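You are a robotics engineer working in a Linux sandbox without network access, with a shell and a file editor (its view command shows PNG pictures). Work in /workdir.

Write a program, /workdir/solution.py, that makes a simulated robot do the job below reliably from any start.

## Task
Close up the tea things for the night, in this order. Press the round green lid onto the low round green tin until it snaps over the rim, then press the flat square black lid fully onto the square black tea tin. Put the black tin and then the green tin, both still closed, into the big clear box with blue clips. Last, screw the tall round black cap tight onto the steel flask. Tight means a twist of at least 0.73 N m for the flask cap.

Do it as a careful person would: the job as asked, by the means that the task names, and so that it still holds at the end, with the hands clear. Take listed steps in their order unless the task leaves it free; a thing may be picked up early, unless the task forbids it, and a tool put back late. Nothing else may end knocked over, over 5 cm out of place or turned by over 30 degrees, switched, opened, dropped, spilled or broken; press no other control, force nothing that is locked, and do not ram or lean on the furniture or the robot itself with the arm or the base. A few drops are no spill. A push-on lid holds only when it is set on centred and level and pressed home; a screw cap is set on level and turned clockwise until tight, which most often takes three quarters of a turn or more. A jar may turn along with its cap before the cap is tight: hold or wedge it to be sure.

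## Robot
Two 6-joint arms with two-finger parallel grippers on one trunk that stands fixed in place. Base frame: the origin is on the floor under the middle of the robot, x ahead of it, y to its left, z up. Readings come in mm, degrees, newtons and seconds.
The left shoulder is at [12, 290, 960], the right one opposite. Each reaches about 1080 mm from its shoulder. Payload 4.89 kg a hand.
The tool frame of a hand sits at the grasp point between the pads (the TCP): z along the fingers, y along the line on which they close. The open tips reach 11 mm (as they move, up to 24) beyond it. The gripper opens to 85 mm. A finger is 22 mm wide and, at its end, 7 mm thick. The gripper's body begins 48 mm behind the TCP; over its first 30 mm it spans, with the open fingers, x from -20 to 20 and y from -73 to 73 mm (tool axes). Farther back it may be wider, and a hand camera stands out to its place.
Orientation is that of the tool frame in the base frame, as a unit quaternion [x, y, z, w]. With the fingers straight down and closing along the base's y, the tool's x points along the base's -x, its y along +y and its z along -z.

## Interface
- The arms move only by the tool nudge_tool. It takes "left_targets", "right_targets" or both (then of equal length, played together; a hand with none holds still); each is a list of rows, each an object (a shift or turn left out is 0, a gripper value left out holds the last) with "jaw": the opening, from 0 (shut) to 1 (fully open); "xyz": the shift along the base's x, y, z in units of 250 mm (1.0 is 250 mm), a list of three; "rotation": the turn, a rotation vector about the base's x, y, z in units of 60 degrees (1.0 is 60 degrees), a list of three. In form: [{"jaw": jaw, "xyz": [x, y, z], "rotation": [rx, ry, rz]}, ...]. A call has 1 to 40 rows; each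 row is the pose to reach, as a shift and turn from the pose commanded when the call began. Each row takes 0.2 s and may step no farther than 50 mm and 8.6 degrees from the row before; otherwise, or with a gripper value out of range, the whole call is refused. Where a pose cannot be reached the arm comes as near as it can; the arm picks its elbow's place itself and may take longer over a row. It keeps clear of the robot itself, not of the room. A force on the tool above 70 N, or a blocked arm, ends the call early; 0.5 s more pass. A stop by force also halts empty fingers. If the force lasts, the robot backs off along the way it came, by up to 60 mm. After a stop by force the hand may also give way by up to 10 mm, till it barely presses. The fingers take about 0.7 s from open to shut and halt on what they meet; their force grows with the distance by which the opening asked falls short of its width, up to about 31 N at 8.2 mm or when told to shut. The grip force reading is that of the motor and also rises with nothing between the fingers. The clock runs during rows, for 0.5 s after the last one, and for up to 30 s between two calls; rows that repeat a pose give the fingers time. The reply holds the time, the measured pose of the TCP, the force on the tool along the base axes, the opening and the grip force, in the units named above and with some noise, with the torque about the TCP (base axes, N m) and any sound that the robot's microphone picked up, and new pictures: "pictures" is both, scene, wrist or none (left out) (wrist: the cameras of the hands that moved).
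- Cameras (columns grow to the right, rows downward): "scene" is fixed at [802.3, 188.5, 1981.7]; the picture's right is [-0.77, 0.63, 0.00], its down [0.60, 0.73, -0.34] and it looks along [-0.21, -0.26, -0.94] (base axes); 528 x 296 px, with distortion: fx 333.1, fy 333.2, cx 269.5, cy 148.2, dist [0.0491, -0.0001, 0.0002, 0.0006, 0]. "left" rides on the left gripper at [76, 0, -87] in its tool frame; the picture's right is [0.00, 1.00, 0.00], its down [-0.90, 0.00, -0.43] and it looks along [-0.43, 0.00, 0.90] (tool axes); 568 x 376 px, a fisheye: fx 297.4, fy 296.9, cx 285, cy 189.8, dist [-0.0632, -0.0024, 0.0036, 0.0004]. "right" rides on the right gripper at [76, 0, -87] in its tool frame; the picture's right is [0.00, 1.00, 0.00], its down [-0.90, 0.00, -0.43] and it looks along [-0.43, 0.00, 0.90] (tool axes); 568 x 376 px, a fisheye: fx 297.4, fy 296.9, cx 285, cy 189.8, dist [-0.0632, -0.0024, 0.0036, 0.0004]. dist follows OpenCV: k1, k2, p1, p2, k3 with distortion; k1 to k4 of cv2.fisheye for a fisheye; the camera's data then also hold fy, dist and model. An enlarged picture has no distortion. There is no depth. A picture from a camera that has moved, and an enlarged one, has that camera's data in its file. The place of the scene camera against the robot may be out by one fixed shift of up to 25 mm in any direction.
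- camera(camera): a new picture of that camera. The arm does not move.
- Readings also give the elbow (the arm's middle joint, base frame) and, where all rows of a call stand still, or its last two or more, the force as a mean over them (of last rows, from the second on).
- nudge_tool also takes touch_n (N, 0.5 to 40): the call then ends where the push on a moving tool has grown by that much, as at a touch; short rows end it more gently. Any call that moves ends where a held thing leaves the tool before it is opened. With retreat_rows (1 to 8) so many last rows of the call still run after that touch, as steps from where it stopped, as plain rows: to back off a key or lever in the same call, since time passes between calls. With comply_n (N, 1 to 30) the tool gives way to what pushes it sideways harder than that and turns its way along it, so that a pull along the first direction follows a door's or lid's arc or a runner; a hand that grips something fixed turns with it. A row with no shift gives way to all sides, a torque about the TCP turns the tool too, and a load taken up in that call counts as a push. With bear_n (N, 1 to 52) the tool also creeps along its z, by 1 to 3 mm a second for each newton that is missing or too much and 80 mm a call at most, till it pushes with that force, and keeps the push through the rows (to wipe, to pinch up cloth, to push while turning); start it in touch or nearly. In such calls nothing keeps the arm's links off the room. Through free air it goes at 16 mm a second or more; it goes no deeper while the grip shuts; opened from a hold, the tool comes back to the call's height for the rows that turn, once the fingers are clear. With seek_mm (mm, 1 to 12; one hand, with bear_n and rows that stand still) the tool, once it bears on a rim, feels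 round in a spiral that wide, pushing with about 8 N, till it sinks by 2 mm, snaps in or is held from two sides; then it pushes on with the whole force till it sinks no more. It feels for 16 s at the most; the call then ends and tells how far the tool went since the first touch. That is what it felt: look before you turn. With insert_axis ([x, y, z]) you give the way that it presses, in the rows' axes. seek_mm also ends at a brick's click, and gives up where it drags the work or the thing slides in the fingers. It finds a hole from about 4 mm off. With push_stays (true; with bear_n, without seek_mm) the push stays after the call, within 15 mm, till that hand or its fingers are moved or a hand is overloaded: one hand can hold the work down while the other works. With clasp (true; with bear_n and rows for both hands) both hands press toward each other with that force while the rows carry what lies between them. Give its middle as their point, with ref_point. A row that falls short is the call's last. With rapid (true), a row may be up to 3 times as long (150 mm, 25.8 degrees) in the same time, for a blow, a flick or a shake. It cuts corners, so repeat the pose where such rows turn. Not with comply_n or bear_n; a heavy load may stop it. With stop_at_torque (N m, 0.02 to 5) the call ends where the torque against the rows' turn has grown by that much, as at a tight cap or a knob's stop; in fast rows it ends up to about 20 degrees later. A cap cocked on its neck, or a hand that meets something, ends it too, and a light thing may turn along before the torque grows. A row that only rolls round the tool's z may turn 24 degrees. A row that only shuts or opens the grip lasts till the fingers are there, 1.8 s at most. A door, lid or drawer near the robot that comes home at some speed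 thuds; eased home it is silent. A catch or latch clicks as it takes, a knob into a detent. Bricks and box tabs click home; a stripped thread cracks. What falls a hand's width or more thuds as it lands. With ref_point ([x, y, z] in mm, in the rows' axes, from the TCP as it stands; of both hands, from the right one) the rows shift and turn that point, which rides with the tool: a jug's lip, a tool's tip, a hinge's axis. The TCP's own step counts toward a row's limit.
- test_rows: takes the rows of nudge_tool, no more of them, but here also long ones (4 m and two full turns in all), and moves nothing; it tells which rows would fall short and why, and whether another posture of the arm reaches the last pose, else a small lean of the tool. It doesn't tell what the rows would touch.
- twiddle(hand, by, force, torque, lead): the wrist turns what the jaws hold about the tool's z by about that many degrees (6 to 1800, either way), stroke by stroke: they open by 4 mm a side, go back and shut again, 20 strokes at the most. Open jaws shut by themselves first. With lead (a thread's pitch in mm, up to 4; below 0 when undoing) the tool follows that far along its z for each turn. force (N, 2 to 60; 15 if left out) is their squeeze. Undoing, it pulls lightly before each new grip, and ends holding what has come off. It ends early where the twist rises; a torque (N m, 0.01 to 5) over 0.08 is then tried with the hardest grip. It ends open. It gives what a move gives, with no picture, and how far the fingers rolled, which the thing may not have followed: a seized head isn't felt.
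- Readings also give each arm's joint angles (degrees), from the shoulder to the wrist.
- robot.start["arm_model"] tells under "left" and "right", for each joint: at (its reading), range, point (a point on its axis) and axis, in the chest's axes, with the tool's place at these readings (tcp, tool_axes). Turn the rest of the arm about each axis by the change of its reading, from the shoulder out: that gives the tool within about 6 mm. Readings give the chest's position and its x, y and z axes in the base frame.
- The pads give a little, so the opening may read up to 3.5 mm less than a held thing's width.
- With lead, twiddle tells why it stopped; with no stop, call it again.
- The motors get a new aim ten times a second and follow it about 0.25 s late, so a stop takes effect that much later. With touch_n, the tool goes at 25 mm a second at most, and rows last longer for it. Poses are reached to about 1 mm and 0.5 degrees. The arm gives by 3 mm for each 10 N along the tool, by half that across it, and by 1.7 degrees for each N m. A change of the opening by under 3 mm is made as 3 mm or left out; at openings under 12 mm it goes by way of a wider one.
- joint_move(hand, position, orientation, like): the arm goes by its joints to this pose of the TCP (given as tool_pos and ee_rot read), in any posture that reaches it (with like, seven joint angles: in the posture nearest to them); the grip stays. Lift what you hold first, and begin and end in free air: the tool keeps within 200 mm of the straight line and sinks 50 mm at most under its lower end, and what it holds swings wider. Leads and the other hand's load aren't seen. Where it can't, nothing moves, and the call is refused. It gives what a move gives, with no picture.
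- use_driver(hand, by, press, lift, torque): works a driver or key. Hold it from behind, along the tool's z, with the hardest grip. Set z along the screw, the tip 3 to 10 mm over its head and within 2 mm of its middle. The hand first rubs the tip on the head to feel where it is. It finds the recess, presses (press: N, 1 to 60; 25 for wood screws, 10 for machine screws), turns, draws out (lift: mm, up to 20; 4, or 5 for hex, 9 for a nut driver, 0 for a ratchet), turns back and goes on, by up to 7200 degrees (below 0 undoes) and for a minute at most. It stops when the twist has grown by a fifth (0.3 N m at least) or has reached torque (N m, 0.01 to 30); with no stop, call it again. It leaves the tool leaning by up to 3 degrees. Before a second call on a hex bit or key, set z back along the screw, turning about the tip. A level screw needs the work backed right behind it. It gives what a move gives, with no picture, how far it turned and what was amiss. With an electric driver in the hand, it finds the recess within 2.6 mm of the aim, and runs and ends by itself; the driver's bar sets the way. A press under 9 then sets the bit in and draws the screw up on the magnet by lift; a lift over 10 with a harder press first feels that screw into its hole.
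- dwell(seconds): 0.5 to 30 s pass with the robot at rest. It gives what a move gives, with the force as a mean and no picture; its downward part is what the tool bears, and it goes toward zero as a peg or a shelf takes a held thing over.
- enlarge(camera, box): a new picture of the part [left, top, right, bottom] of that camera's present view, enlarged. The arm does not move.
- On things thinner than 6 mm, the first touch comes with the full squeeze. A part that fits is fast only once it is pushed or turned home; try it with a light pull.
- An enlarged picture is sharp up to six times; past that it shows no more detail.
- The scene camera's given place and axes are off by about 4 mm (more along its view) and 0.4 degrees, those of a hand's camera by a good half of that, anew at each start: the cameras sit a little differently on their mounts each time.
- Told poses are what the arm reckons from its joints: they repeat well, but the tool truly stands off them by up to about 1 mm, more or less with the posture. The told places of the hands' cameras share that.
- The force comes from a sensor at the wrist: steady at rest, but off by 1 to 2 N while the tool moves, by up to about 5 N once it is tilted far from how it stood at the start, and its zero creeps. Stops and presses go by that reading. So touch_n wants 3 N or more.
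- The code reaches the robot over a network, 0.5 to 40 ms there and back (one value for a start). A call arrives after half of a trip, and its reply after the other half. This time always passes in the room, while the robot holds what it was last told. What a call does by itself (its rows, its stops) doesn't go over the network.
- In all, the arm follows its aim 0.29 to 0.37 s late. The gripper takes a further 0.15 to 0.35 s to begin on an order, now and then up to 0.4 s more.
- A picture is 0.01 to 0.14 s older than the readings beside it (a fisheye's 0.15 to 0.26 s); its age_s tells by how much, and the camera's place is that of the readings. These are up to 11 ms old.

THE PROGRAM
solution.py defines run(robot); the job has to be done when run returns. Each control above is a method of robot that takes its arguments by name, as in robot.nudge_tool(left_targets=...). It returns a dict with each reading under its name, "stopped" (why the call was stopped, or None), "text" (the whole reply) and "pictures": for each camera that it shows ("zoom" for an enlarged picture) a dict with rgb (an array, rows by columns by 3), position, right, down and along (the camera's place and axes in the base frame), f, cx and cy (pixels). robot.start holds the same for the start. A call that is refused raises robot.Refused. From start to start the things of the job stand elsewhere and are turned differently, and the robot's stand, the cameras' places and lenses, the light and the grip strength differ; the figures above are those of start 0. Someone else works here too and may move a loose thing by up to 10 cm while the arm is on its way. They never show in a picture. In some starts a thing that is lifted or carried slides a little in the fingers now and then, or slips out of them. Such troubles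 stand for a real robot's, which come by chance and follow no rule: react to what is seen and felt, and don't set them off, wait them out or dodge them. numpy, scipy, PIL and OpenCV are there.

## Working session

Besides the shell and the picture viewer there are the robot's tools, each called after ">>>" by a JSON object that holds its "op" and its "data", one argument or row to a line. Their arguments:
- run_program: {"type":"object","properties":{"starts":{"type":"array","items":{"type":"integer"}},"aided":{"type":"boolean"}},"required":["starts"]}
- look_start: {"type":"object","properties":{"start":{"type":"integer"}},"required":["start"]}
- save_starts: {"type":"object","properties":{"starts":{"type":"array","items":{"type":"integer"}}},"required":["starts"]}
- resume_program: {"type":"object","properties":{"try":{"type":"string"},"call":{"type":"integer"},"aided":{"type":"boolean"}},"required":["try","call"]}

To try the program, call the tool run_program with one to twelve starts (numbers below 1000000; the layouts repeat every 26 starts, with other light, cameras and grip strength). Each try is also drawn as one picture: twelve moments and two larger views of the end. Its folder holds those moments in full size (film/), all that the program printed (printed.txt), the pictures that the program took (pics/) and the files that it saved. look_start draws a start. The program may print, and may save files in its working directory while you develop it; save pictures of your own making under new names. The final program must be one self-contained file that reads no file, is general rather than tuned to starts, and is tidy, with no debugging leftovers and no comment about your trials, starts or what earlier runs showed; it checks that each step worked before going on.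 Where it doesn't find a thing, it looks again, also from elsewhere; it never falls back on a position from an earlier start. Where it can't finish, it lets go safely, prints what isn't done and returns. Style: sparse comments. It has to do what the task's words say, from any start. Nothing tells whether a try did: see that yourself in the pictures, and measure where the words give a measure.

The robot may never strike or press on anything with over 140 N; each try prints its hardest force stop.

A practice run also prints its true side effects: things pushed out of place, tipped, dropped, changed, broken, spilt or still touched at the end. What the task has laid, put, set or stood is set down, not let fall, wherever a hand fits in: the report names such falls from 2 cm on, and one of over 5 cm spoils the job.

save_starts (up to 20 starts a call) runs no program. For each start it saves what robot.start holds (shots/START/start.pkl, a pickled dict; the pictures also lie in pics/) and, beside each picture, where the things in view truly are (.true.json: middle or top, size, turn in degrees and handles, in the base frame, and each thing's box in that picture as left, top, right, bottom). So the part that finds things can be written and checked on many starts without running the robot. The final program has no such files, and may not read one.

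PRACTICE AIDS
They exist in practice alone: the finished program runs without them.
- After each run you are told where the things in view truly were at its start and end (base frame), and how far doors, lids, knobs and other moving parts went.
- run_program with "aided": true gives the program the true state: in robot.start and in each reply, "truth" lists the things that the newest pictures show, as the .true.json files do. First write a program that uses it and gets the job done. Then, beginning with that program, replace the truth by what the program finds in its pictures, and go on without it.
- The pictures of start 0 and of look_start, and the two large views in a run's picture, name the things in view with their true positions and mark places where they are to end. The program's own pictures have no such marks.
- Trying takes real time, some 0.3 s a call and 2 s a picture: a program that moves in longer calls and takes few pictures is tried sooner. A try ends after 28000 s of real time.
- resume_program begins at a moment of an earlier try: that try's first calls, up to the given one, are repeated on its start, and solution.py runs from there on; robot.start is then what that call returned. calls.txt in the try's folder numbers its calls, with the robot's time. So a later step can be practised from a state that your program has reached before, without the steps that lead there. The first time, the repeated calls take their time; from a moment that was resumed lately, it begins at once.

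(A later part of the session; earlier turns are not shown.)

```bash
cd /workdir && cat src/70_job.py
```

```text
# ---------------------------------------------------------------- the job

TIGHT, TIGHT_ENOUGH = 1.0, 0.85
SHUT_TIP = 24.0
ATTEMPTS = 5
PROBES = 1.3 * np.array([(0, 0), (-1, 0), (1, 0), (0, 1), (0, -1), (-1, 1), (1, -1), (1, 1), (-1, -1)])


class Job(Rig):

    def __init__(self, robot):
        super().__init__(robot)
        self.loose = set(KINDS) - {kind for kind in KINDS if kind.startswith("closed")}
        self.flask_home, self.cap_tight = None, False

    # -- gripping and letting go

    def back_off(self, hand, distance):
        self.body.follow(hand, [backed(self.body.aim[hand], distance)], 18)

    def let_go(self, hand):
        self.holds.pop(hand, None)
        self.body.jaws(hand, OPEN)
        self.body.aim[hand] = self.body.pose(hand)

    def grasp(self, hand, name, grip, run_up, force):
        """From `run_up` away, move in on a thing and grip it; tells whether it is between the pads."""
        body, thing, start = self.body, self.things[name], backed(grip, run_up)
        self.go(hand, start)
        body.settle(hand, start)
        body.weight(hand)
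        body.feel(hand, (grip - start)[:3], force)
        short = np.linalg.norm(body.pose(hand)[:3] - grip[:3])
        if short < 2.5 and abs(body.jaws(hand, 0) - 2 * thing.body.half_y) < 3:
            return True
        self.let_go(hand)
        self.back_off(hand, run_up - short)
        return False

    def lift(self, hand, name, height):
        """Raise a gripped thing; tells whether it came along."""
        thing = self.things[name]
        self.holds[hand] = Hold(name, thing, self.body.pose(hand))
        try:
            self.body.follow(hand, [raised(self.body.aim[hand], height)], 10)
            self.body.weight(hand)
        except Trouble:
            self.let_go(hand)
            self.back_off(hand, SIDE_RUN_UP if name == "flask" else 25)
            return False
        del self.things[name]
        return True

    def grip_from_above(self, hand, name, pitch, near=None):
        under = [n for n, t in self.things.items() if n != "box" and t.beside(self.things[name].xy) < 0]
        for _ in range(3):
            grip = self.access(hand, grips(self.things[name], pitch), self.things[name], under, near)
            self.locate(hand, name, raised(grip, 70))
            thing = self.things[name]
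            grip = self.access(hand, grips(thing, pitch), thing, under, self.body.aim[hand])
            if self.grasp(hand, name, grip, KINDS[thing.kind].depth + 12, 4):
                return
        raise Trouble(f"the {name} can't be gripped")

    def take(self, hand, name, pitch, near=None):
        for _ in range(4):
            self.grip_from_above(hand, name, pitch, near)
            if self.lift(hand, name, self.world.run_up(self.things[name]) + 15):
                return
        raise Trouble(f"the {name} keeps slipping out of the fingers")

    def hover(self, hand, goal, onto=None, near=None):
        """Bring the held thing over its goal; gives the pose that stands it there."""
        hold, run_up = self.holds[hand], self.world.run_up(goal)
        pose = self.access(hand, hold.placings(goal), goal, [onto], self.body.aim[hand] if near is None else near)
        self.go(hand, raised(pose, run_up))
        self.look(hand)
        pose = self.access(hand, hold.placings(goal), goal, [onto], pose)
        self.go(hand, raised(pose, run_up))
        return pose

    def lower(self, hand, pose):
        """Come down on a pose from above it; gives how far above it the hand was stopped."""
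        body = self.body
        body.settle(hand, np.r_[pose[:2], body.aim[hand][2], pose[3:]])
        for height, step in ((20, 5.0), (-12, 1.1)):
            drop = body.aim[hand][2] - pose[2] - height
            if drop > 5 and body.feel(hand, -drop * UP, 4, step):
                return body.pose(hand)[2] - pose[2]
        return -np.inf

    def leave(self, hand, foot=None):
        """Let go of the held thing where it stands, and draw back clear of it."""
        hold = self.holds[hand]
        thing = hold.thing(self.body.pose(hand))
        self.things[hold.name] = thing = thing if foot is None else replace(thing, foot=foot)
        self.let_go(hand)
        rise = KINDS[thing.kind].depth + max(self.world.run_up(thing) - thing.body.height, 0) + 20
        self.back_off(hand, SIDE_RUN_UP if hold.name == "flask" else rise)

    def set_down(self, hand, spot):
        if not -8 < self.lower(hand, self.hover(hand, spot)) < 20:
            self.back_off(hand, 25)
            raise Trouble(f"the {spot.kind} does not come to stand on the bench")
        self.leave(hand, BENCH)

    def fetch(self, name, goal, onto=None):
        """Take a thing with the hand that can bring it to the goal, by way of a relay if need be."""
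        _, hand, pitch = self.world.carry(name, goal, onto)
        if hand is None:
            spot = self.world.relay(name, goal, onto)
            if spot is None:
                raise Trouble(f"the {name} can't be brought to its place")
            self.set_down(self.fetch(name, spot), spot)
            return self.fetch(name, goal, onto)
        self.park(other(hand))
        self.take(hand, name, pitch)
        return hand

    def set_on(self, hand, vessel, above, near=None):
        """Bring the held cover down onto its vessel until it snaps or is at most `above` its seat.
        Where it catches on the rim, try a little to each side."""
        body, hold, snaps = self.body, self.holds[hand], self.body.snaps
        goal = seat(self.things[vessel], COVERS[vessel])
        self.locate(hand, vessel, raised(self.access(hand, hold.placings(goal), goal, [vessel], near), 90))
        goal = seat(self.things[vessel], COVERS[vessel])
        pose = self.hover(hand, goal, vessel, near)
        for aside in PROBES:
            if any(aside):
                body.follow(hand, [raised(body.aim[hand], 4)], 10)
                pose = self.access(hand, hold.placings(goal), goal, [vessel], pose)
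            proud = self.lower(hand, pose + np.r_[turn2(pose[3]) @ aside, 0, 0, 0, 0])
            if proud > above:
                self.look(hand)
                proud = hold.thing(body.pose(hand)).foot - goal.foot
            if body.snaps > snaps or -6 < proud <= above:
                return
            if proud < 0:
                break
        self.back_off(hand, 35)
        raise Trouble(f"the {COVERS[vessel]} does not go onto the {vessel}")

    # -- the tins

    def close_tin(self, tin):
        lid, snaps = COVERS[tin], self.body.snaps
        if lid in self.things:
            hand = self.fetch(lid, seat(self.things[tin], lid), tin)
            self.set_on(hand, tin, 5, self.body.aim[hand])
            if self.body.snaps == snaps:
                self.body.feel(hand, -10 * UP, 10, 1.2)
            self.leave(hand)
            self.things[tin] = closed(self.things[tin])
            del self.things[lid]
        else:
            hand = self.world.carry(tin, self.things[tin])[1] or "left"
            self.park(other(hand))
        self.locate(hand, tin, raised(self.body.aim[hand], 40))
        proud = self.press(hand, tin)
        if abs(proud) > 2.5:
            thing = self.things[tin]
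            self.things[tin] = replace(thing, kind=tin)
            self.things[lid] = replace(thing, kind=lid, foot=seat(self.things[tin], lid).foot + max(proud, 0))
            raise Trouble(f"the {lid} is not home")
        self.loose.discard(lid)

    def press(self, hand, tin):
        """Press the middle of a lid with the shut fingers; gives how proud the lid then stands."""
        body, thing = self.body, self.things[tin]
        for pitch in PITCHES:
            room, grip = self.world.access(hand, grips(thing, pitch), thing, [tin], near=body.aim[hand])
            if room >= LEAST_ROOM:
                break
        tip = rotation(grip).apply([11 * np.sign(pitch), 0, SHUT_TIP])
        pose = np.r_[np.r_[thing.xy, thing.top] - tip, grip[3:]]
        self.go(hand, raised(pose, 20))
        body.jaws(hand, 0)
        body.feel(hand, -26 * UP, 4, 2.5)
        if body.pose(hand)[2] - pose[2] < 6:
            body.feel(hand, -24 * UP, 24, 1.5)
        proud = body.pose(hand)[2] - pose[2]
        self.back_off(hand, 20)
        body.jaws(hand, OPEN)
        return proud

    def stow_tin(self, tin):
        if self.floor is None:
            hand = min(HANDS, key=lambda h: np.linalg.norm(self.things["box"].xy - shoulder(h)))
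            self.park(other(hand))
            self.study_box(hand)
        place = self.world.box_spot(tin, self.floor)
        hand = self.fetch(tin, self.world.in_box(tin, place))
        goal = self.world.in_box(tin, place)
        pose = self.access(hand, self.holds[hand].placings(goal), goal, [], self.body.aim[hand])
        self.go(hand, raised(pose, self.world.run_up(goal) + 30))
        self.follow_box(self.look(hand, "box"))
        goal = self.world.in_box(tin, place)
        above = self.lower(hand, self.hover(hand, goal))
        if not -8 < above < 20:
            self.back_off(hand, self.world.run_up(goal) - max(above, -10))
            self.floor = None
            raise Trouble(f"the {tin} does not come to stand in the box")
        self.leave(hand)
        self.locate(hand, "box", self.body.aim[hand])
        self.locate(hand, tin, self.body.aim[hand])
        if not self.world.boxed(self.things[tin]):
            raise Trouble(f"the {tin} is not in the box")
        self.loose.discard(tin)

    # -- the flask

    def hold_flask(self, hand):
        for _ in range(3):
            flask = self.things["flask"]
            grip = self.access(hand, side_grips(flask), flask, ["flask"])
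            self.locate(hand, "flask", raised(grip, 150))
            flask = self.things["flask"]
            grip = self.access(hand, side_grips(flask), flask, ["flask"])
            self.go(hand, backed(grip, SIDE_RUN_UP))
            seen, quality = refine([self.look(hand)], flask, (4, 2, 1.2))
            across = turn2(grip[3])[:, 1] @ (seen.xy - flask.xy)
            if quality > 0.4 and abs(across) < 3 and self.grasp(hand, "flask", grip, SIDE_RUN_UP, 3):
                return
        raise Trouble("the flask can't be gripped")

    def move_flask(self, hand, grip):
        """Carry the gripped flask until the hand stands at this grip, and hold it there."""
        body = self.body
        if not self.lift(hand, "flask", 30):
            raise Trouble("the flask slipped out of the fingers")
        self.go(hand, np.r_[grip[:2], body.aim[hand][2], grip[3:]])
        if not body.feel(hand, -45 * UP, 5, 2.5):
            raise Trouble("the flask does not come to stand on the bench")
        self.things["flask"] = replace(self.holds[hand].thing(body.pose(hand)), foot=BENCH)
        self.renew_grip(hand)

    def renew_grip(self, hand):
        """Let the flask settle upright, and grip it again at the usual height."""
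        self.let_go(hand)
        self.body.follow(hand, [np.r_[self.body.aim[hand][:2], BENCH + 195, self.body.aim[hand][3:]]], 10)
        if abs(self.body.jaws(hand, 0) - 2 * self.things["flask"].body.half_y) > 3:
            raise Trouble("the flask is not between the pads")

    def cap_flask(self):
        if self.flask_home is None:
            self.flask_home = self.things["flask"]
        holder, grip, spot = self.world.flask_station()
        turner = other(holder)
        self.park(turner)
        self.hold_flask(holder)
        if self.things["flask"].kind == "flask" and np.linalg.norm(spot.xy - self.flask_home.xy) < 1:
            self.flask_home = self.things["flask"]
        if np.linalg.norm(spot.xy - self.things["flask"].xy) > 15:
            self.move_flask(holder, grip)
        if not self.cap_tight:
            wound = make_pose(spot.xy, 0, stroke_limits(turner, spot.xy)[0])
            if "cap" in self.things:
                self.take(turner, "cap", 0, wound)
                self.set_on(turner, "flask", 8, wound)
            else:
                self.grip_from_above(turner, "flask", 0, wound)
            self.tighten(turner)
            self.cap_tight = True
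            self.back_off(turner, 45)
            self.park(turner)
            self.renew_grip(holder)
        home = replace(self.flask_home, kind="closed flask")
        if np.linalg.norm(home.xy - self.things["flask"].xy) > 15:
            self.move_flask(holder, self.access(holder, side_grips(home), home, ["flask"]))
        self.let_go(holder)
        self.back_off(holder, SIDE_RUN_UP)

    def tighten(self, hand):
        """Turn the gripped cap clockwise, stroke by stroke, until it is tight."""
        body = self.body
        axis = self.holds[hand].thing(body.pose(hand)).xy if hand in self.holds else body.pose(hand)[:2]
        high, low = stroke_limits(hand, axis)
        idle = body.readings[f"{hand}_moment"][2]
        self.things["flask"] = replace(self.things["flask"], kind="closed flask")
        self.loose.discard("cap")

        def turn(angles, **options):
            at = body.aim[hand]
            poses = [np.r_[axis + turn2(-a) @ (at[:2] - axis), at[2], at[3] - a, at[4:]] for a in angles]
            return body.play(hand, poses, **options)[f"{hand}_moment"][2] - idle

        def regrip():
            self.let_go(hand)
            pose = make_pose(axis, grips(self.things["flask"], 0)[0, 2], high)
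            body.follow(hand, [pose])
            body.settle(hand, pose)
            if abs(body.jaws(hand, 0) - 2 * KINDS["cap"].body.half_y) > 3:
                raise Trouble("the cap is not between the pads")

        for _ in range(16):
            if body.aim[hand][3] - low < 25:
                regrip()
            twist = turn(np.arange(5, min(body.aim[hand][3] - low, 100), 5), bear_n=5, stop_at_torque=0.25)
            if twist > 0.3:
                break
        else:
            raise Trouble("the cap does not get tight")
        most = twist
        for _ in range(40):
            if most >= TIGHT:
                break
            if body.aim[hand][3] - low < 3:
                regrip()
            most = max(most, turn([1.2, 2.5, 2.5, 2.5]))
        self.let_go(hand)
        if most < TIGHT_ENOUGH:
            raise Trouble(f"the cap is only as tight as {most:.2f} N m")

    # -- the whole

    def make_safe(self):
        """Set down what is held, open the hands and bring them clear."""
        for hand in HANDS:
            hold = self.holds.get(hand)
            if hold is not None and self.body.width(hand) > 60:
                if hold.name == "flask":
                    self.body.feel(hand, -60 * UP, 5)
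                    self.leave(hand, BENCH)
                else:
                    self.set_down(hand, replace(hold.origin, foot=BENCH))
            elif self.body.width(hand) < OPEN - 2:
                self.let_go(hand)
                self.back_off(hand, SIDE_RUN_UP if self.body.aim[hand][4] > 60 else 50)
        for hand in sorted(HANDS, key=lambda h: -self.body.aim[h][2]):
            self.park(hand)

    def perform(self, step):
        """Do a step; after trouble, take stock and try again."""
        for attempt in range(ATTEMPTS):
            try:
                if attempt or self.world.fence is None:
                    self.make_safe()
                    self.survey(sorted(self.loose))
                    if self.world.fence is None:
                        self.world.mark_out()
                step()
                return True
            except Trouble as trouble:
                print(f"Trouble: {trouble}.")
        return False


def run(robot):
    job = Job(robot)
    steps = [("closing the green tin", lambda: job.close_tin("green tin")),
             ("closing the black tin", lambda: job.close_tin("black tin")),
             ("putting the black tin into the box", lambda: job.stow_tin("black tin")),
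             ("putting the green tin into the box", lambda: job.stow_tin("green tin")),
             ("screwing the cap onto the flask", job.cap_flask)]
    while steps and job.perform(steps[0][1]):
        del steps[0]
    try:
        job.make_safe()
    except Trouble as trouble:
        print(f"The hands may not be clear: {trouble}.")
    print("Not done: " + ", ".join(text for text, _ in steps) + "." if steps else "Done.")
```

```bash
cd /workdir && cat src/40_vision.py
```

```text
# ---------------------------------------------------------------- pictures

LENS = np.array([76.0, 0.0, -87.0])
LENS_AXES = np.array([[0, 1, 0], [-0.902, 0, -0.432], [-0.432, 0, 0.902]])


class View:
    """A hand camera's picture. `mount` is the camera's estimated error: a turn (degrees) and a shift."""

    def __init__(self, picture, mount, opening):
        self.camera, self.mount = picture, mount
        self.position = np.asarray(picture["position"], float)
        self.axes = np.array([picture["right"], picture["down"], picture["along"]], float)
        self.colour = cv2.GaussianBlur(picture["rgb"].astype(np.float32), (0, 0), 0.7)
        self.tone = np.log(self.colour + 14)
        slope = np.hypot(cv2.Sobel(self.tone, -1, 1, 0), cv2.Sobel(self.tone, -1, 0, 1)) / 8
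        self.contrast = np.sqrt((slope ** 2).mean(2))
        self.free = np.zeros(self.contrast.shape, np.uint8)
        self.free[2:-2, 2:-2] = 1
        rows, columns = np.indices(self.free.shape)
        self.free[np.hypot(columns - picture["cx"], rows - picture["cy"]) > 0.94 * picture["f"]] = 0
        links = [(0, s * y, z, 15) for s in (-1, 1) for y, z in ((opening / 2 + 4, -30), (38, -42), (26, -55))]
        for ball in np.concatenate([*hand_balls(opening), links]):
            if ball[2] > -75:
                centre = self.position + LENS_AXES @ (ball[:3] - LENS) @ self.axes
                radius = picture["f"] * (ball[3] + 1.5) / np.linalg.norm(centre - self.position)
                cv2.circle(self.free, np.int32(self.project(centre)).tolist(), int(radius), 0, -1)

    def project(self, points, mount=None):
        mount = self.mount if mount is None else mount
        axes = Rotation.from_rotvec(mount[:3], degrees=True).as_matrix() @ self.axes
        x, y, z = np.moveaxis((points - self.position) @ axes.T + mount[3:], -1, 0)
        c, k = self.camera, self.camera["dist"]
        r = np.hypot(x, y) + 1e-9
        t = np.minimum(np.arctan2(r, z), 1.3)
        scale = t * (1 + t * t * (k[0] + t * t * (k[1] + t * t * (k[2] + t * t * k[3])))) / r
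        return np.stack([c["cx"] + c["f"] * x * scale, c["cy"] + c["fy"] * y * scale], -1)

    @staticmethod
    def read(image, pixels):
        pixels = pixels.astype(np.float32)
        return cv2.remap(image, pixels[..., 0], pixels[..., 1], cv2.INTER_LINEAR)

    def hide(self, points):
        """Mask what lies behind these points' hull."""
        cv2.fillConvexPoly(self.free, cv2.convexHull(np.int32(self.project(points))), 0)


def colour_match(name, rgb, around):
    """How well a mean colour, and the grey level around it, fit a kind of thing (0 to 1)."""
    red, green, blue = np.moveaxis(rgb, -1, 0)
    total = red + green + blue + 12
    greenness = (green - np.maximum(red, blue)) / total
    chroma = (rgb.max(-1) - rgb.min(-1)) / total
    shade = total / (3 * around + 12)
    if name == "green":
        return np.clip((greenness - 0.025) / 0.05, 0, 1)
    plain = np.clip((0.075 - greenness) / 0.03, 0, 1) * np.clip((0.26 - chroma) / 0.08, 0, 1)
    if name == "black":
        return plain * np.clip((0.9 - shade) / 0.25, 0, 1)
    return plain * np.clip((1.35 - shade) / 0.4, 0, 1) if name == "hollow" else plain


def search(views, kind, low, high, cell=2.5, foot=BENCH, best=4):
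    """The likeliest places of a kind of thing in a region, as (score, Thing): where the pictures,
    laid into the plane of its rim, show that rim and its colour."""
    rim, colour = KINDS[kind].rim, KINDS[kind].colour
    half = int(math.hypot(rim.half_x, rim.half_y) / cell) + 8
    xs, ys = (np.arange(a - half * cell, b + half * cell, cell) for a, b in zip(low, high))
    plane = np.stack(np.broadcast_arrays(xs[:, None], ys, foot + rim.height), -1)
    grid = np.arange(-half, half + 1) * cell
    radius = np.hypot(*np.meshgrid(grid, grid))

    def blend(image, kernel):
        return cv2.filter2D(image, -1, (kernel / kernel.sum()).astype(np.float32), borderType=cv2.BORDER_CONSTANT)

    edges, seen = np.zeros(plane.shape[:2] + (2,), np.float32), np.zeros(plane.shape[:2], np.float32)
    match, weight = seen.copy(), seen.copy()
    for view in views:
        pixels = view.project(plane)
        free = cv2.erode(view.read(view.free, pixels), np.ones((3, 3))).astype(np.float32)
        if not free.any():
            continue
        pixel = np.linalg.norm(view.position - plane.mean((0, 1))) / view.camera["f"]
        tone = view.read(cv2.GaussianBlur(view.tone, (0, 0), max(0.3, 0.4 * cell / pixel)), pixels)
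        gx, gy = cv2.Sobel(tone, -1, 0, 1), cv2.Sobel(tone, -1, 1, 0)
        doubled = np.stack([(gx * gx - gy * gy).sum(2), (2 * gx * gy).sum(2)], -1)
        contrast = cv2.dilate(view.contrast, np.ones((int(cell / pixel) + 1,) * 2))
        strength = view.read(contrast ** 2 / (contrast ** 2 + 0.03 ** 2), pixels)
        edges += doubled * (free * strength / (np.linalg.norm(doubled, axis=2) + 1e-6))[..., None]
        seen += free
        inside, ring = radius < 0.8 * rim.half_y, abs(radius - rim.half_x - 14) < 6
        rgb, cover = view.read(view.colour, pixels) * free[..., None], blend(free, inside)
        around = blend(rgb.mean(2), ring) / (blend(free, ring) + 1e-3)
        match += cover * colour_match(colour, blend(rgb, inside) / (cover[..., None] + 1e-3), around)
        weight += cover
    match = np.maximum(match, 0) / np.maximum(weight, 0.3)

    period = 90 if rim.half_x == rim.half_y else 180
    yaws = [0.0] if rim.round else np.arange(-period / 2, period / 2, 3.0 if period == 180 else 6.0)
    lines = [rim, KINDS[kind].hem] if colour == "clear" else [rim]
    points, normals = np.concatenate([line.outline(int(16 * (rim.half_x + rim.half_y) / cell)) for line in lines], 1)
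    scores = []
    for yaw in yaws:
        at = tuple(np.round(points @ turn2(yaw).T / cell + half).astype(int).T)
        facing = 2 * (np.arctan2(normals[:, 1], normals[:, 0]) + math.radians(yaw))
        kernels = np.zeros((3, len(grid), len(grid)), np.float32)
        for kernel, values in zip(kernels, (np.cos(facing), np.sin(facing), 1.0)):
            np.add.at(kernel, at, values / len(points))
        along, across, cover = (cv2.filter2D(image, -1, kernel, borderType=cv2.BORDER_CONSTANT)
                                for image, kernel in zip((edges[..., 0], edges[..., 1], seen), kernels))
        scores.append((along + across) / np.maximum(cover + 0.15 * (len(views) - 1), 0.7))
    scores = np.array(scores)[:, half:-half, half:-half]
    peak = scores.max(0) * match[half:-half, half:-half]
    found = []
    for _ in range(best):
        i, j = np.unravel_index(peak.argmax(), peak.shape)
        if peak[i, j] <= 0:
            break
        found.append((float(peak[i, j]), Thing(kind, xs[half + i], ys[half + j], yaws[scores[:, i, j].argmax()], foot)))
        cv2.circle(peak, (int(j), int(i)), int(35 / cell), 0, -1)
    return found


def outline_points(kind, turn, top, eye, count=120):
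    """The sharpest edges of a thing whose rim has this turn (a matrix) and middle, in the thing's own
    axes: the rim, or the hem where a cover's wall faces the eye, or the flanks for an eye below the
    rim. Also their outward normals and their directions."""
    spec, eye = KINDS[kind], (eye - top) @ turn
    if eye[2] < 0:
        radius = spec.body.half_x
        opening = math.degrees(math.acos(radius / np.linalg.norm(eye[:2])))
        flanks = [np.r_[turn2(side * opening) @ eye[:2] / np.linalg.norm(eye[:2]), 0] for side in (-1, 1)]
        normals = np.repeat(flanks, count // 2, axis=0)
        heights = np.tile(np.linspace(50, 220, count // 2), 2) - spec.rim.height
        return radius * normals + heights[:, None] * UP, normals, np.tile(UP, (count, 1))
    points, normals = (np.c_[a, np.zeros(count)] for a in spec.rim.outline(count))
    if spec.hem is not None:
        drop, flare = spec.rim.height - spec.hem.height, spec.hem.half_x - spec.rim.half_x
        hem = np.c_[spec.hem.outline(count)[0], np.full(count, -drop)]
        if spec.colour == "clear":
            points, normals = np.r_[points, hem], np.r_[normals, normals]
        else:
            facing = ((eye - points) * normals).sum(1) > -eye[2] * flare / drop
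            points[facing] = hem[facing]
    return points, normals, np.cross(UP, normals)


def find_edges(view, points, normals, tangents, reach, dark):
    """For each point, the pixel of the best edge within `reach` mm across the outline, the direction
    across it, a weight that is 0 where no edge shows, and whether the point is in sight."""
    pixels = view.project(points)
    tangent = view.project(points + tangents) - pixels
    across = tangent[:, ::-1] * [1, -1] / np.linalg.norm(tangent, axis=1, keepdims=True)
    scale = ((view.project(points + normals) - pixels) * across).sum(1)
    across *= np.sign(scale)[:, None]
    span = max(1.5, reach * np.median(np.abs(scale)))
    offsets = np.arange(-math.ceil(span) - 3, math.ceil(span) + 3.01, 0.25)
    probes = pixels[:, None] + offsets[:, None] * across[:, None]
    sideways = 0.9 * across[:, None, ::-1] * [1, -1]
    profile = sum(view.read(view.tone, probes + k * sideways) for k in (-1, 0, 1)) / 3
    slope = 4 * gaussian_filter1d(profile, 2.0, axis=1, order=1)
    power = np.sqrt((slope ** 2).mean(2))
    peaks = (power >= np.roll(power, 1, 1)) & (power > np.roll(power, -1, 1)) & (np.abs(offsets) <= span)
    if dark:
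        peaks &= slope.sum(2) > 0
    merit = peaks * np.sqrt(power) * np.exp(-0.5 * (offsets / span) ** 2)
    row, at = np.arange(len(points)), np.clip(merit.argmax(1), 1, len(offsets) - 2)
    before, here, after = (power[row, at + k] for k in (-1, 0, 1))
    offset = offsets[at] + 0.125 * np.clip((before - after) / np.minimum(before - 2 * here + after, -1e-9), -1, 1)
    visible = view.read(view.free, pixels[None])[0] > 0
    weight = visible * merit.any(1) * np.clip((here - 0.012) / 0.04, 0, 1)
    return pixels + offset[:, None] * across, across, weight, visible


def fit_outline(views, kind, place, start, spread, reaches=(5.0, 2.5, 1.2), own_mounts=False):
    """Fit parameters so that a thing's outline lies on the pictures' edges. `place` makes the turn and
    the middle of its top face of them; `spread` is how far each may plausibly be from `start`. With
    `own_mounts` the last six are the camera's mount. Gives them, and the share of the outline that fits."""
    start, spread = np.array(start, float), np.array(spread, float)
    params = start.copy()
    for reach in reaches:
        turn, top = place(params)
        found = []
        for view in views:
            if own_mounts:
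                view.mount = params[-6:]
            points, normals, tangents = outline_points(kind, turn, top, view.position)
            dark = KINDS[kind].colour == "black" and view.position[2] > top[2]
            edges = find_edges(view, points @ turn.T + top, normals @ turn.T, tangents @ turn.T, reach, dark)
            found.append((view, points, *edges))

        def misses(p):
            turn, top = place(p)
            return np.concatenate([((view.project(points @ turn.T + top, p[-6:] if own_mounts else None) - edges)
                                    * across).sum(1) for view, points, edges, across, _, _ in found])

        weight, visible = (np.concatenate([f[i] for f in found]) for i in (4, 5))
        soft = 0.6 * reach

        def residuals(p):
            miss = misses(p)
            return np.r_[0.4 * weight * miss / np.sqrt(1 + (miss / soft) ** 2) ** 0.8, (p - start) / spread]

        params = least_squares(residuals, params, x_scale=np.minimum(spread, 1.0), max_nfev=15).x
    fits = (weight > 0.2) & (np.abs(misses(params)) < 1.3)
    return params, fits.sum() / max(visible.sum(), 0.5 * len(visible))


def turn3(yaw, tilt_x=0.0, tilt_y=0.0):
    return Rotation.from_euler("ZXY", [yaw, tilt_x, tilt_y], degrees=True).as_matrix()


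def refine(views, thing, reaches=(5.0, 2.5, 1.2), depth_error=0.3):
    """The exact place of a standing thing, and how well its outline fits."""
    spread = [20, 20, depth_error, 0.01 if thing.rim.round else 20]
    shifts = [(0, 0)]
    if thing.kind == "box":  # its rim's two edges are easily taken for each other
        shifts, reaches = np.mgrid[-7:8:7, -7:8:7].reshape(2, -1).T, (3.5, 2.0, 1.2)
    fits = [fit_outline(views, thing.kind, lambda p: (turn3(p[3]), p[:3]),
                        [*(thing.rim_middle + [dx, dy, 0]), thing.yaw], spread, reaches) for dx, dy in shifts]
    params, quality = max(fits, key=lambda fit: fit[1])
    return thing.at(params, yaw=params[3], foot=params[2] - thing.rim.height), quality


class Floor:
    """What lies on the box's floor, told by the edges in pictures of it."""

    def __init__(self, views, box):
        self.grid = np.mgrid[-128:129:2, -78:79:2].transpose(1, 2, 0).astype(float)
        plane = np.dstack([box.xy + self.grid @ turn2(box.yaw).T, np.full(self.grid.shape[:2], BOX_FLOOR + 6)])
        self.edges = np.zeros(self.grid.shape[:2], complex)
        for view in views:
            pixels = view.project(plane)
            tone = view.read(cv2.GaussianBlur(view.tone, (0, 0), 1.0), pixels).mean(2)
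            slope = (cv2.Sobel(tone, -1, 0, 1) + 1j * cv2.Sobel(tone, -1, 1, 0)) / 8
            free = cv2.erode(view.read(view.free, pixels), np.ones((3, 3)))
            self.edges += free * slope ** 2 / (np.abs(slope) ** 2 + 0.08 ** 2) / len(views)

    def cost(self, place, tin):
        """How bad a place is. A tall tin wants bare floor out of the way; a low one may also rest on
        one layer of things that bears it on all sides."""
        offsets = self.grid - place
        inside = tin.distance(offsets[..., 0], offsets[..., 1]) < 0
        edges, offsets = self.edges[inside], offsets[inside]
        cover = np.abs(edges).mean()
        if tin.height > 2 * tin.half_x:
            return cover - 0.001 * np.linalg.norm(place)
        weakest = min(np.abs(edges[offsets @ turn2(angle)[:, 0] > 0.45 * tin.half_x]).mean()
                      for angle in range(0, 360, 45))
        return min(cover, 0.15 + 2 * (cover - abs(edges.mean())) - weakest) + 0.0005 * np.linalg.norm(place)
```

```bash
cd /workdir && cat src/50_plans.py src/60_sight.py
```

```text
# ---------------------------------------------------------------- plans

PARKED = {hand: make_pose((np.array([300, 560, 0]) * mirror(hand))[:2], 1250) for hand in HANDS}
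PITCHES = (0, 12, -12, 24, -24, 36, -36)
SIDE_RUN_UP = 90.0


def closed(thing):
    return replace(thing, kind="closed " + thing.kind)


def seat(vessel, cover):
    """A vessel's cover as it sits when it is home."""
    return replace(vessel, kind=cover, foot=closed(vessel).top - KINDS[cover].body.height)


def yaws(thing):
    return np.arange(0, 360, 15.0) if thing.body.round else thing.yaw + np.arange(0, 360, 90.0)


def grips(thing, pitch):
    """The poses that hold a thing from above."""
    depth, slant = KINDS[thing.kind].depth, math.radians(pitch)
    z = thing.top - depth + 11 * (math.cos(slant) + abs(math.sin(slant)))
    ahead = (z - thing.top + min(depth, 18) / 2) * math.tan(slant)
    return np.array([make_pose(thing.xy - ahead * turn2(spin)[:, 0], z, spin, pitch) for spin in yaws(thing)])


def side_grips(flask):
    return np.array([make_pose(flask.xy - 2 * turn2(spin)[:, 0], flask.foot + 195, spin, 76)
                     for spin in np.arange(-90, 91, 7.5)])


def stroke_limits(hand, xy):
    """The highest and the lowest spin that the wrist can comfortably take here."""
    middle = middle_spin(hand, xy)
    return middle + 158, middle - 158


class Hold:
    """A thing in a hand: its axes and the middle of its rim, in tool axes."""

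    def __init__(self, name, thing, pose):
        self.name, self.origin = name, thing
        back = rotation(pose).inv()
        self.turn = back.as_matrix() @ turn3(thing.yaw)
        self.middle = back.apply(thing.rim_middle - pose[:3]) * [1, 0, 1]
        self.as_gripped = self.turn, self.middle

    def hull(self):
        return Thing(self.origin.kind, 0, 0, 0, -self.origin.rim.height).hull() @ self.turn.T + self.middle

    def thing(self, pose):
        """Where the thing is with the hand at this pose."""
        middle, axes = pose[:3] + rotation(pose).apply(self.middle), rotation(pose).as_matrix() @ self.turn
        yaw = math.degrees(math.atan2(axes[1, 0], axes[0, 0]))
        return self.origin.at(middle, yaw=yaw, foot=middle[2] - self.origin.rim.height)

    def placings(self, goal):
        """The poses that stand the thing level at the goal."""
        turns = [Rotation.from_matrix(turn3(yaw) @ self.turn.T) for yaw in yaws(goal)]
        return np.array([pose_of(goal.rim_middle - turn.apply(self.middle), turn) for turn in turns])


class World:
    """Where the things are believed to be, and how the arms can get at them."""

    def __init__(self):
        self.things, self.fence, self.work_area = {}, None, None

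    def mark_out(self):
        places = [thing.xy for thing in self.things.values()]
        self.work_area = ConvexHull(places, qhull_options="QJ").equations
        self.fence = ConvexHull(places + [(0, 700), (0, -700)]).equations

    def changed(self, name, thing):
        world = copy.copy(self)
        world.things = {**self.things, name: thing}
        return world

    def space(self, hand, other_pose=None, load=None, without=(), target=None, open_box=False):
        things = [OpenBox(**vars(thing)) if open_box and name == "box" else thing
                  for name, thing in self.things.items() if name not in without]
        return Space(hand, things, self.fence, PARKED[other(hand)] if other_pose is None else other_pose, load, target)

    def access(self, hand, poses, thing, without, other_pose=None, near=None):
        """The easiest of the poses at a thing, and the room that it leaves."""
        space = self.space(hand, other_pose, without=without, target=thing, open_box=True)
        return space.easiest(poses, SIDE_RUN_UP if poses[0, 4] > 60 else self.run_up(thing) + 35, near)

    def run_up(self, thing):
        """How far a thing has to rise to be clear of what it stands in or on."""
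        return 15 + max([0] + [t.top - thing.foot for t in self.things.values() if t.beside(thing.xy) < 0 and t.kind != thing.kind])

    def carry(self, name, goal, onto=None):
        """The best (room, hand, pitch) for taking a thing to a goal in one grip."""
        thing, best, best_merit = self.things[name], (-np.inf, None, 0), -np.inf
        for pitch in PITCHES:
            for hand in HANDS:
                room = self.access(hand, grips(thing, pitch), thing, [name])[0]
                if room >= LEAST_ROOM:
                    room = min(room, self.access(hand, grips(goal, pitch), goal, [name, onto])[0])
                stretch = max(np.linalg.norm(t.xy - shoulder(hand)) for t in (thing, goal))
                merit = room - 0.4 * abs(pitch) - 0.004 * stretch
                if room >= LEAST_ROOM and merit > best_merit:
                    best, best_merit = (room, hand, pitch), merit
        return best

    def free_spots(self, name, margin):
        """Bare places on the bench among the things, the nearest first."""
        thing = self.things[name]
        grid = np.mgrid[300:1000:30, -400:600:30].reshape(2, -1).T.astype(float)
        free = (grid @ self.work_area[:, :2].T + self.work_area[:, 2]).max(1) < 30
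        for neighbour in self.things.keys() - {name}:
            free &= self.things[neighbour].beside(grid) > thing.body.half_x + margin
        return [thing.at(xy, foot=BENCH) for xy in sorted(grid[free], key=lambda xy: np.linalg.norm(xy - thing.xy))]

    def relay(self, name, goal, onto=None):
        """A place to set a thing down on its way to a goal that no single grip serves."""
        best, best_merit = None, -np.inf
        detour = [(np.linalg.norm(spot.xy - self.things[name].xy) + np.linalg.norm(spot.xy - goal.xy), spot)
                  for spot in self.free_spots(name, 45)]
        for length, spot in sorted(detour, key=lambda pair: pair[0])[:80]:
            if AMPLE_ROOM - 0.05 * length < best_merit:
                break
            second, _, pitch = self.changed(name, spot).carry(name, goal, onto)
            if second >= LEAST_ROOM:
                first, _, first_pitch = self.carry(name, spot)
                merit = (first + second) / 2 - 0.4 * (abs(pitch) + abs(first_pitch)) - 0.05 * length
                if merit > best_merit:
                    best, best_merit = spot, merit
        return best

    def flask_station(self):
        """The hand that holds the flask, its grip there, and where the flask stands to be capped."""
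        flask, best, best_merit = self.things["flask"], None, -np.inf
        for holder in HANDS:
            turner = other(holder)
            at_home = self.access(holder, side_grips(flask), flask, ["flask"])[0]
            for spot in [flask] + self.free_spots("flask", 50) if at_home >= LEAST_ROOM else []:
                cost = 0.04 * np.linalg.norm(spot.xy - flask.xy)
                if at_home - cost < best_merit:
                    break
                spins = np.linspace(*stroke_limits(turner, spot.xy), 12)
                turning = np.array([make_pose(spot.xy, spot.foot + z, spin) for z in (290, 350) for spin in spins])
                if not arm_links(turner, turning)[0].all():
                    continue
                room, grip = self.access(holder, side_grips(spot), spot, ["flask"])
                room = min(room, at_home, self.space(turner, grip, without=["flask"]).gaps(turning).min())
                if "cap" in self.things:
                    cap = self.things["cap"]
                    room = min(room, self.changed("flask", spot).access(turner, grips(cap, 0), cap, ["cap"], grip)[0])
                if room >= LEAST_ROOM and room - cost > best_merit:
                    best, best_merit = (holder, grip, spot), room - cost
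        if best is None:
            raise Trouble("there is no place where both hands get at the flask")
        return best

    def viewpoint(self, space, name, near, scale=1.0, high=False, hold=None):
        """A pose near `near` from which the hand's camera has a clear view of a thing's rim. The thing
        shows `high` in the picture if that is asked for, or if what the hand holds fills the rest."""
        thing, high = self.things[name], high or hold is not None
        turns = np.array([[0, 0, 0, near[3] + spin, pitch, 0] for spin in range(-180, 180, 15)
                          for pitch in (*PITCHES, 48, -48)], float)
        ways = rotation(turns)
        tipped = 0 if hold is None else np.degrees(np.arccos(np.minimum(ways.apply(hold.turn[:, 2])[:, 2], 1)))
        others = [t for n, t in self.things.items() if n != name and t.top > thing.top]
        best, best_cost = None, np.inf
        for farther in (1.0, 1.25, 1.6):
            if name == "box":
                depth, aside = math.sqrt(scale) * farther * (360 if high else 290), 0.2 if high else 0.33
            else:
                depth, aside = scale * farther * (187 if high else 165), 0.1 if high else 0.3
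            sight = np.array([-aside * depth, 0, depth])
            poses = turns + np.c_[thing.rim_middle - ways.apply(LENS + sight), np.zeros((len(turns), 3))]
            poses = np.array([unwound(space.hand, pose) for pose in poses])
            rays = -ways.apply(sight)
            slant = np.degrees(np.arccos(rays[:, 2] / np.linalg.norm(sight)))
            gaps = space.gaps(poses, bench=True)
            cost = np.maximum(slant - 20, 0) + 2 * np.maximum(AMPLE_ROOM + 5 - gaps, 0) + 40 * (farther - 1)
            cost += 0.05 * np.array([leg_length(pose, near) for pose in poses]) + np.maximum(tipped - 13, 0)
            for neighbour in others:
                line = thing.rim_middle + rays[:, None] * np.array([0.1, 0.3, 0.5, 0.7])[:, None]
                cost += np.maximum(35 - neighbour.distance(line).min(1), 0)
            cost[gaps < 10] = np.inf
            if cost.min() < best_cost:
                best, best_cost = poses[cost.argmin()], cost.min()
        if best is None:
            raise Trouble(f"there is no place from which to look at the {name}")
        return best

    def box_spot(self, name, floor):
        """Where a tin goes in the box, in the box's axes."""
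        body, box = KINDS[name].body, self.things["box"]
        grid = np.mgrid[-120:121:4, -60:61:3].reshape(2, -1).T.astype(float)
        fits = BOX_INSIDE.distance(*np.moveaxis(grid[:, None] + body.outline(24)[0], -1, 0)).max(1) < -2
        for neighbour in self.things.keys() - {name, "box"}:
            fits &= self.things[neighbour].beside(box.xy + grid @ turn2(box.yaw).T) > body.half_x + 13
        places = sorted(grid[fits], key=lambda place: floor.cost(place, body))
        for least in (9, LEAST_ROOM):
            for place in places[:500]:
                goal = self.in_box(name, place)
                if any(self.access(hand, grips(goal, 0), goal, [name])[0] >= least for hand in HANDS):
                    return place
        raise Trouble(f"there is no room in the box for the {name}")

    def boxed(self, thing):
        """Whether a thing is within the box's walls."""
        return "box" in self.things and BOX_INSIDE.distance(*self.things["box"].local(thing.xy)) < -15

    def in_box(self, name, offset):
        box = self.things["box"]
        return Thing("closed " + name, *(box.xy + turn2(box.yaw) @ offset), box.yaw, BOX_FLOOR)


# ---------------------------------------------------------------- looking

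SEARCH_LOW, SEARCH_HIGH = (250, -480), (1120, 650)
OVERVIEWS = [[(430, 230, 1300, 0, 0), (680, 210, 1300, 0, 15), (790, 120, 1340, -165, -35)],
             [(560, 400, 1330, -40, 10), (560, 20, 1330, 0, 20), (720, 300, 1350, -150, -30)]]


class Rig:
    """The two arms and their cameras among the things."""

    def __init__(self, robot):
        self.body, self.world = Body(robot), World()
        self.things = self.world.things
        self.holds, self.mounts, self.floor = {}, {}, None

    def space(self, hand, **options):
        load = self.holds[hand].hull() if hand in self.holds else None
        return self.world.space(hand, self.body.pose(other(hand)), load, **options)

    def access(self, hand, poses, thing, without, near=None):
        room, pose = self.world.access(hand, poses, thing, without, self.body.pose(other(hand)), near)
        if room < LEAST_ROOM - 2:
            raise Trouble(f"the {hand} hand has no room at the {thing.kind}")
        return pose

    def go(self, hand, pose):
        hold = self.holds.get(hand)
        way = self.space(hand).route(self.body.aim[hand], pose, keep_low=hold is not None)
        if way is None:
            raise Trouble(f"the {hand} arm has no clear way")
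        self.body.follow(hand, way[1:], 42 if hold is None else 14 if hold.name == "flask" else 26)

    def park(self, hand):
        if leg_length(self.body.aim[hand], PARKED[hand]) > 20:
            self.go(hand, PARKED[hand])

    def look(self, hand, name=None):
        """A picture, with what is held and what may stand in front of the named thing masked out."""
        picture = self.body.call("camera", camera=hand)["pictures"][hand]
        view = View(picture, self.mounts.get(hand, np.zeros(6)), self.body.width(hand))
        if hand in self.holds:
            pose = self.body.pose(hand)
            self.check_hold(self.holds[hand], pose, view)
            view.hide(pose[:3] + rotation(pose).apply(self.holds[hand].hull()))
        if name is not None:
            level = self.things[name].rim_middle[2]
            for neighbour in self.things.keys() - {name, "box"}:
                if self.things[neighbour].top > level + 10:
                    view.hide(self.things[neighbour].hull(above=level))
        return view

    @staticmethod
    def check_hold(hold, pose, view):
        """Measure how far a held thing has slid down, or else how it has tipped, between the pads."""
        axes, (turn, middle) = rotation(pose).as_matrix(), hold.as_gripped

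        def in_tool(p):
            return turn3(0, 0, p[2]) @ turn, middle - p[0] * turn[:, 2] + [p[1], 0, 0]

        def place(p):
            turn, middle = in_tool(p)
            return axes @ turn, pose[:3] + axes @ (middle + [0, p[3], 0])

        for spread, least in (([6, 0.01, 0.01, 0.5], 0.55), ([6, 4, 6, 0.5], 0.8)):
            fits = [fit_outline([view], hold.origin.kind, place, [slid, 0, 0, 0], spread, (5, 2.5, 1.0))
                    for slid in (0, 7, 14)]
            params, quality = max(fits, key=lambda fit: fit[1] - 0.01 * np.abs(fit[0]).sum())
            if quality > least:
                hold.turn, hold.middle = in_tool(params * (np.abs(params) > 1.5))
                return

    def survey(self, names):
        """Look over the bench with both hands and find the named things."""
        views = []
        for overview in OVERVIEWS:
            for hand in reversed(HANDS):
                self.park(other(hand))
                side = mirror(hand)[1]
                for x, y, z, spin, pitch in overview:
                    self.go(hand, make_pose((x, side * y), z, side * spin, pitch))
                    views.append(self.look(hand))
            found = self.identify(views, names)
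            missing = [name for name in names if name not in found]
            if not missing:
                break
        for name in names:
            self.things.pop(name, None)
        self.things.update({name: thing for name, thing in found.items() if thing is not None})
        if missing:
            raise Trouble(f"the {missing[0]} is nowhere to be seen")

    def identify(self, views, names):
        """The things by name. A cover that sits on its vessel is None."""
        def candidates(kind):
            return search(views, kind, SEARCH_LOW, SEARCH_HIGH, cell=3.0)

        def apart(thing, others):
            return all(t.beside(thing.xy) > 20 for t in others if t and "box" not in (t.kind, thing.kind))

        known = [thing for name, thing in self.things.items() if name not in names]
        kinds = {name: "closed " + name if name in COVERS and COVERS[name] not in names else name for name in names}
        found = {}
        scored = [(score, name, thing) for name in names for score, thing in candidates(kinds[name])]
        for score, name, thing in sorted(scored, key=lambda entry: -entry[0]):
            least = 0.2 if name in COVERS else 0.3
            if score > least and name not in found and apart(thing, [*known, *found.values()]):
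                found[name] = thing
        for vessel, cover in COVERS.items():
            if cover in names and not (vessel in found and cover in found):
                others = known + [thing for name, thing in found.items() if name not in (vessel, cover)]
                for score, thing in candidates("closed " + vessel):
                    if score > 0.4 and apart(thing, others):
                        found[vessel], found[cover] = thing, None
                        break
        return found

    def recognise(self, view, name):
        """The thing as one picture shows it near its old place, or None."""
        thing, best, best_merit = self.things[name], None, 0.0
        neighbours = [t for n, t in self.things.items() if "box" not in (n, name) and t.beside(thing.xy) > 10]
        level_known = view.mount.any() and (name == "box" or thing.foot == BENCH and not self.world.boxed(thing))
        for score, guess in search([view], thing.kind, thing.xy - 140, thing.xy + 140, 2.0, thing.foot, 3):
            if score > max(0.25, best_merit) and all(t.beside(guess.xy) > 10 for t in neighbours):
                guess, quality = refine([view], guess, depth_error=0.3 if level_known else 4.0)
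                if quality > (0.6 if name == "box" else 0.7) and score * quality > best_merit:
                    best, best_merit = guess, score * quality
        return replace(best, foot=thing.foot) if best and (level_known or not view.mount.any()) else best

    def locate(self, hand, name, near=None):
        """Find a thing's exact place from close by; if it is gone, look from farther off."""
        if hand not in self.mounts:
            self.calibrate(hand)
        thing, wide = self.things[name], False
        if near is None:
            near = make_pose(thing.xy, thing.top + 80, middle_spin(hand, thing.xy))
        for _ in range(5):
            aside = near + [*(self.things[name].xy - thing.xy), 0, 0, 0, 0]
            self.go(hand, self.world.viewpoint(self.space(hand), name, aside, 2.0 if wide else 1.0, hold=self.holds.get(hand)))
            view = self.look(hand, name)
            seen = self.recognise(view, name)
            if seen is None and wide:
                break
            if seen is not None:
                shift, self.things[name] = np.linalg.norm(seen.xy - self.things[name].xy), seen
                if shift < 25 and not wide:
                    return view
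            wide = seen is None
        raise Trouble(f"the {name} is not where it was seen")

    def calibrate(self, hand):
        """Find how the camera sits on its mount, from views of one low thing from several sides."""
        low = [name for name in self.things if self.things[name].top < BENCH + 60 and self.things[name].foot == BENCH]
        name = min(low or ["flask"], key=lambda n: abs(np.linalg.norm(self.things[n].xy - shoulder(hand)) - 550))
        self.mounts[hand] = np.zeros(6)
        try:
            views = [self.locate(hand, name)]
            thing, first = self.things[name], self.body.aim[hand]
            for spin, scale, high in ((95, 1.0, True), (0, 1.6, False), (-95, 1.0, False)):
                self.go(hand, self.world.viewpoint(self.space(hand), name, first + [0, 0, 0, spin, 0, 0], scale, high))
                views.append(self.look(hand, name))
            height = thing.rim_middle[2]
            params, quality = fit_outline(
                views, thing.kind, lambda p: (turn3(p[2]), np.r_[p[:2], height]),
                [thing.x, thing.y, thing.yaw, *np.zeros(6)], [20, 20, 0.01 if thing.rim.round else 20, *[0.3] * 3, *[2.5] * 3],
                (8, 5, 2.5, 1.2, 0.8), own_mounts=True)
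            if quality < 0.75:
                raise Trouble(f"the views of the {name} do not agree")
        except Trouble:
            del self.mounts[hand]
            raise
        self.mounts[hand], self.things[name] = params[3:], thing.at(params, yaw=params[2])

    def follow_box(self, view):
        """Take the box's new place from a partial view of it, if it has clearly been moved."""
        box, seen = self.things["box"], self.recognise(view, "box")
        if seen and np.linalg.norm(seen.xy - box.xy) > 12 and refine([view], box)[1] < 0.55:
            self.things["box"] = seen

    def study_box(self, hand):
        """Measure the box and see what lies in it."""
        box = self.things["box"]
        spin = box.yaw + (90 if hand == "right" else -90)
        views = [self.locate(hand, "box", make_pose(box.xy, box.top + 120, spin - turn)) for turn in (0, spin)]
        self.things["box"] = replace(refine(views, self.things["box"])[0], foot=BENCH)
        self.floor = Floor(views, self.things["box"])
```

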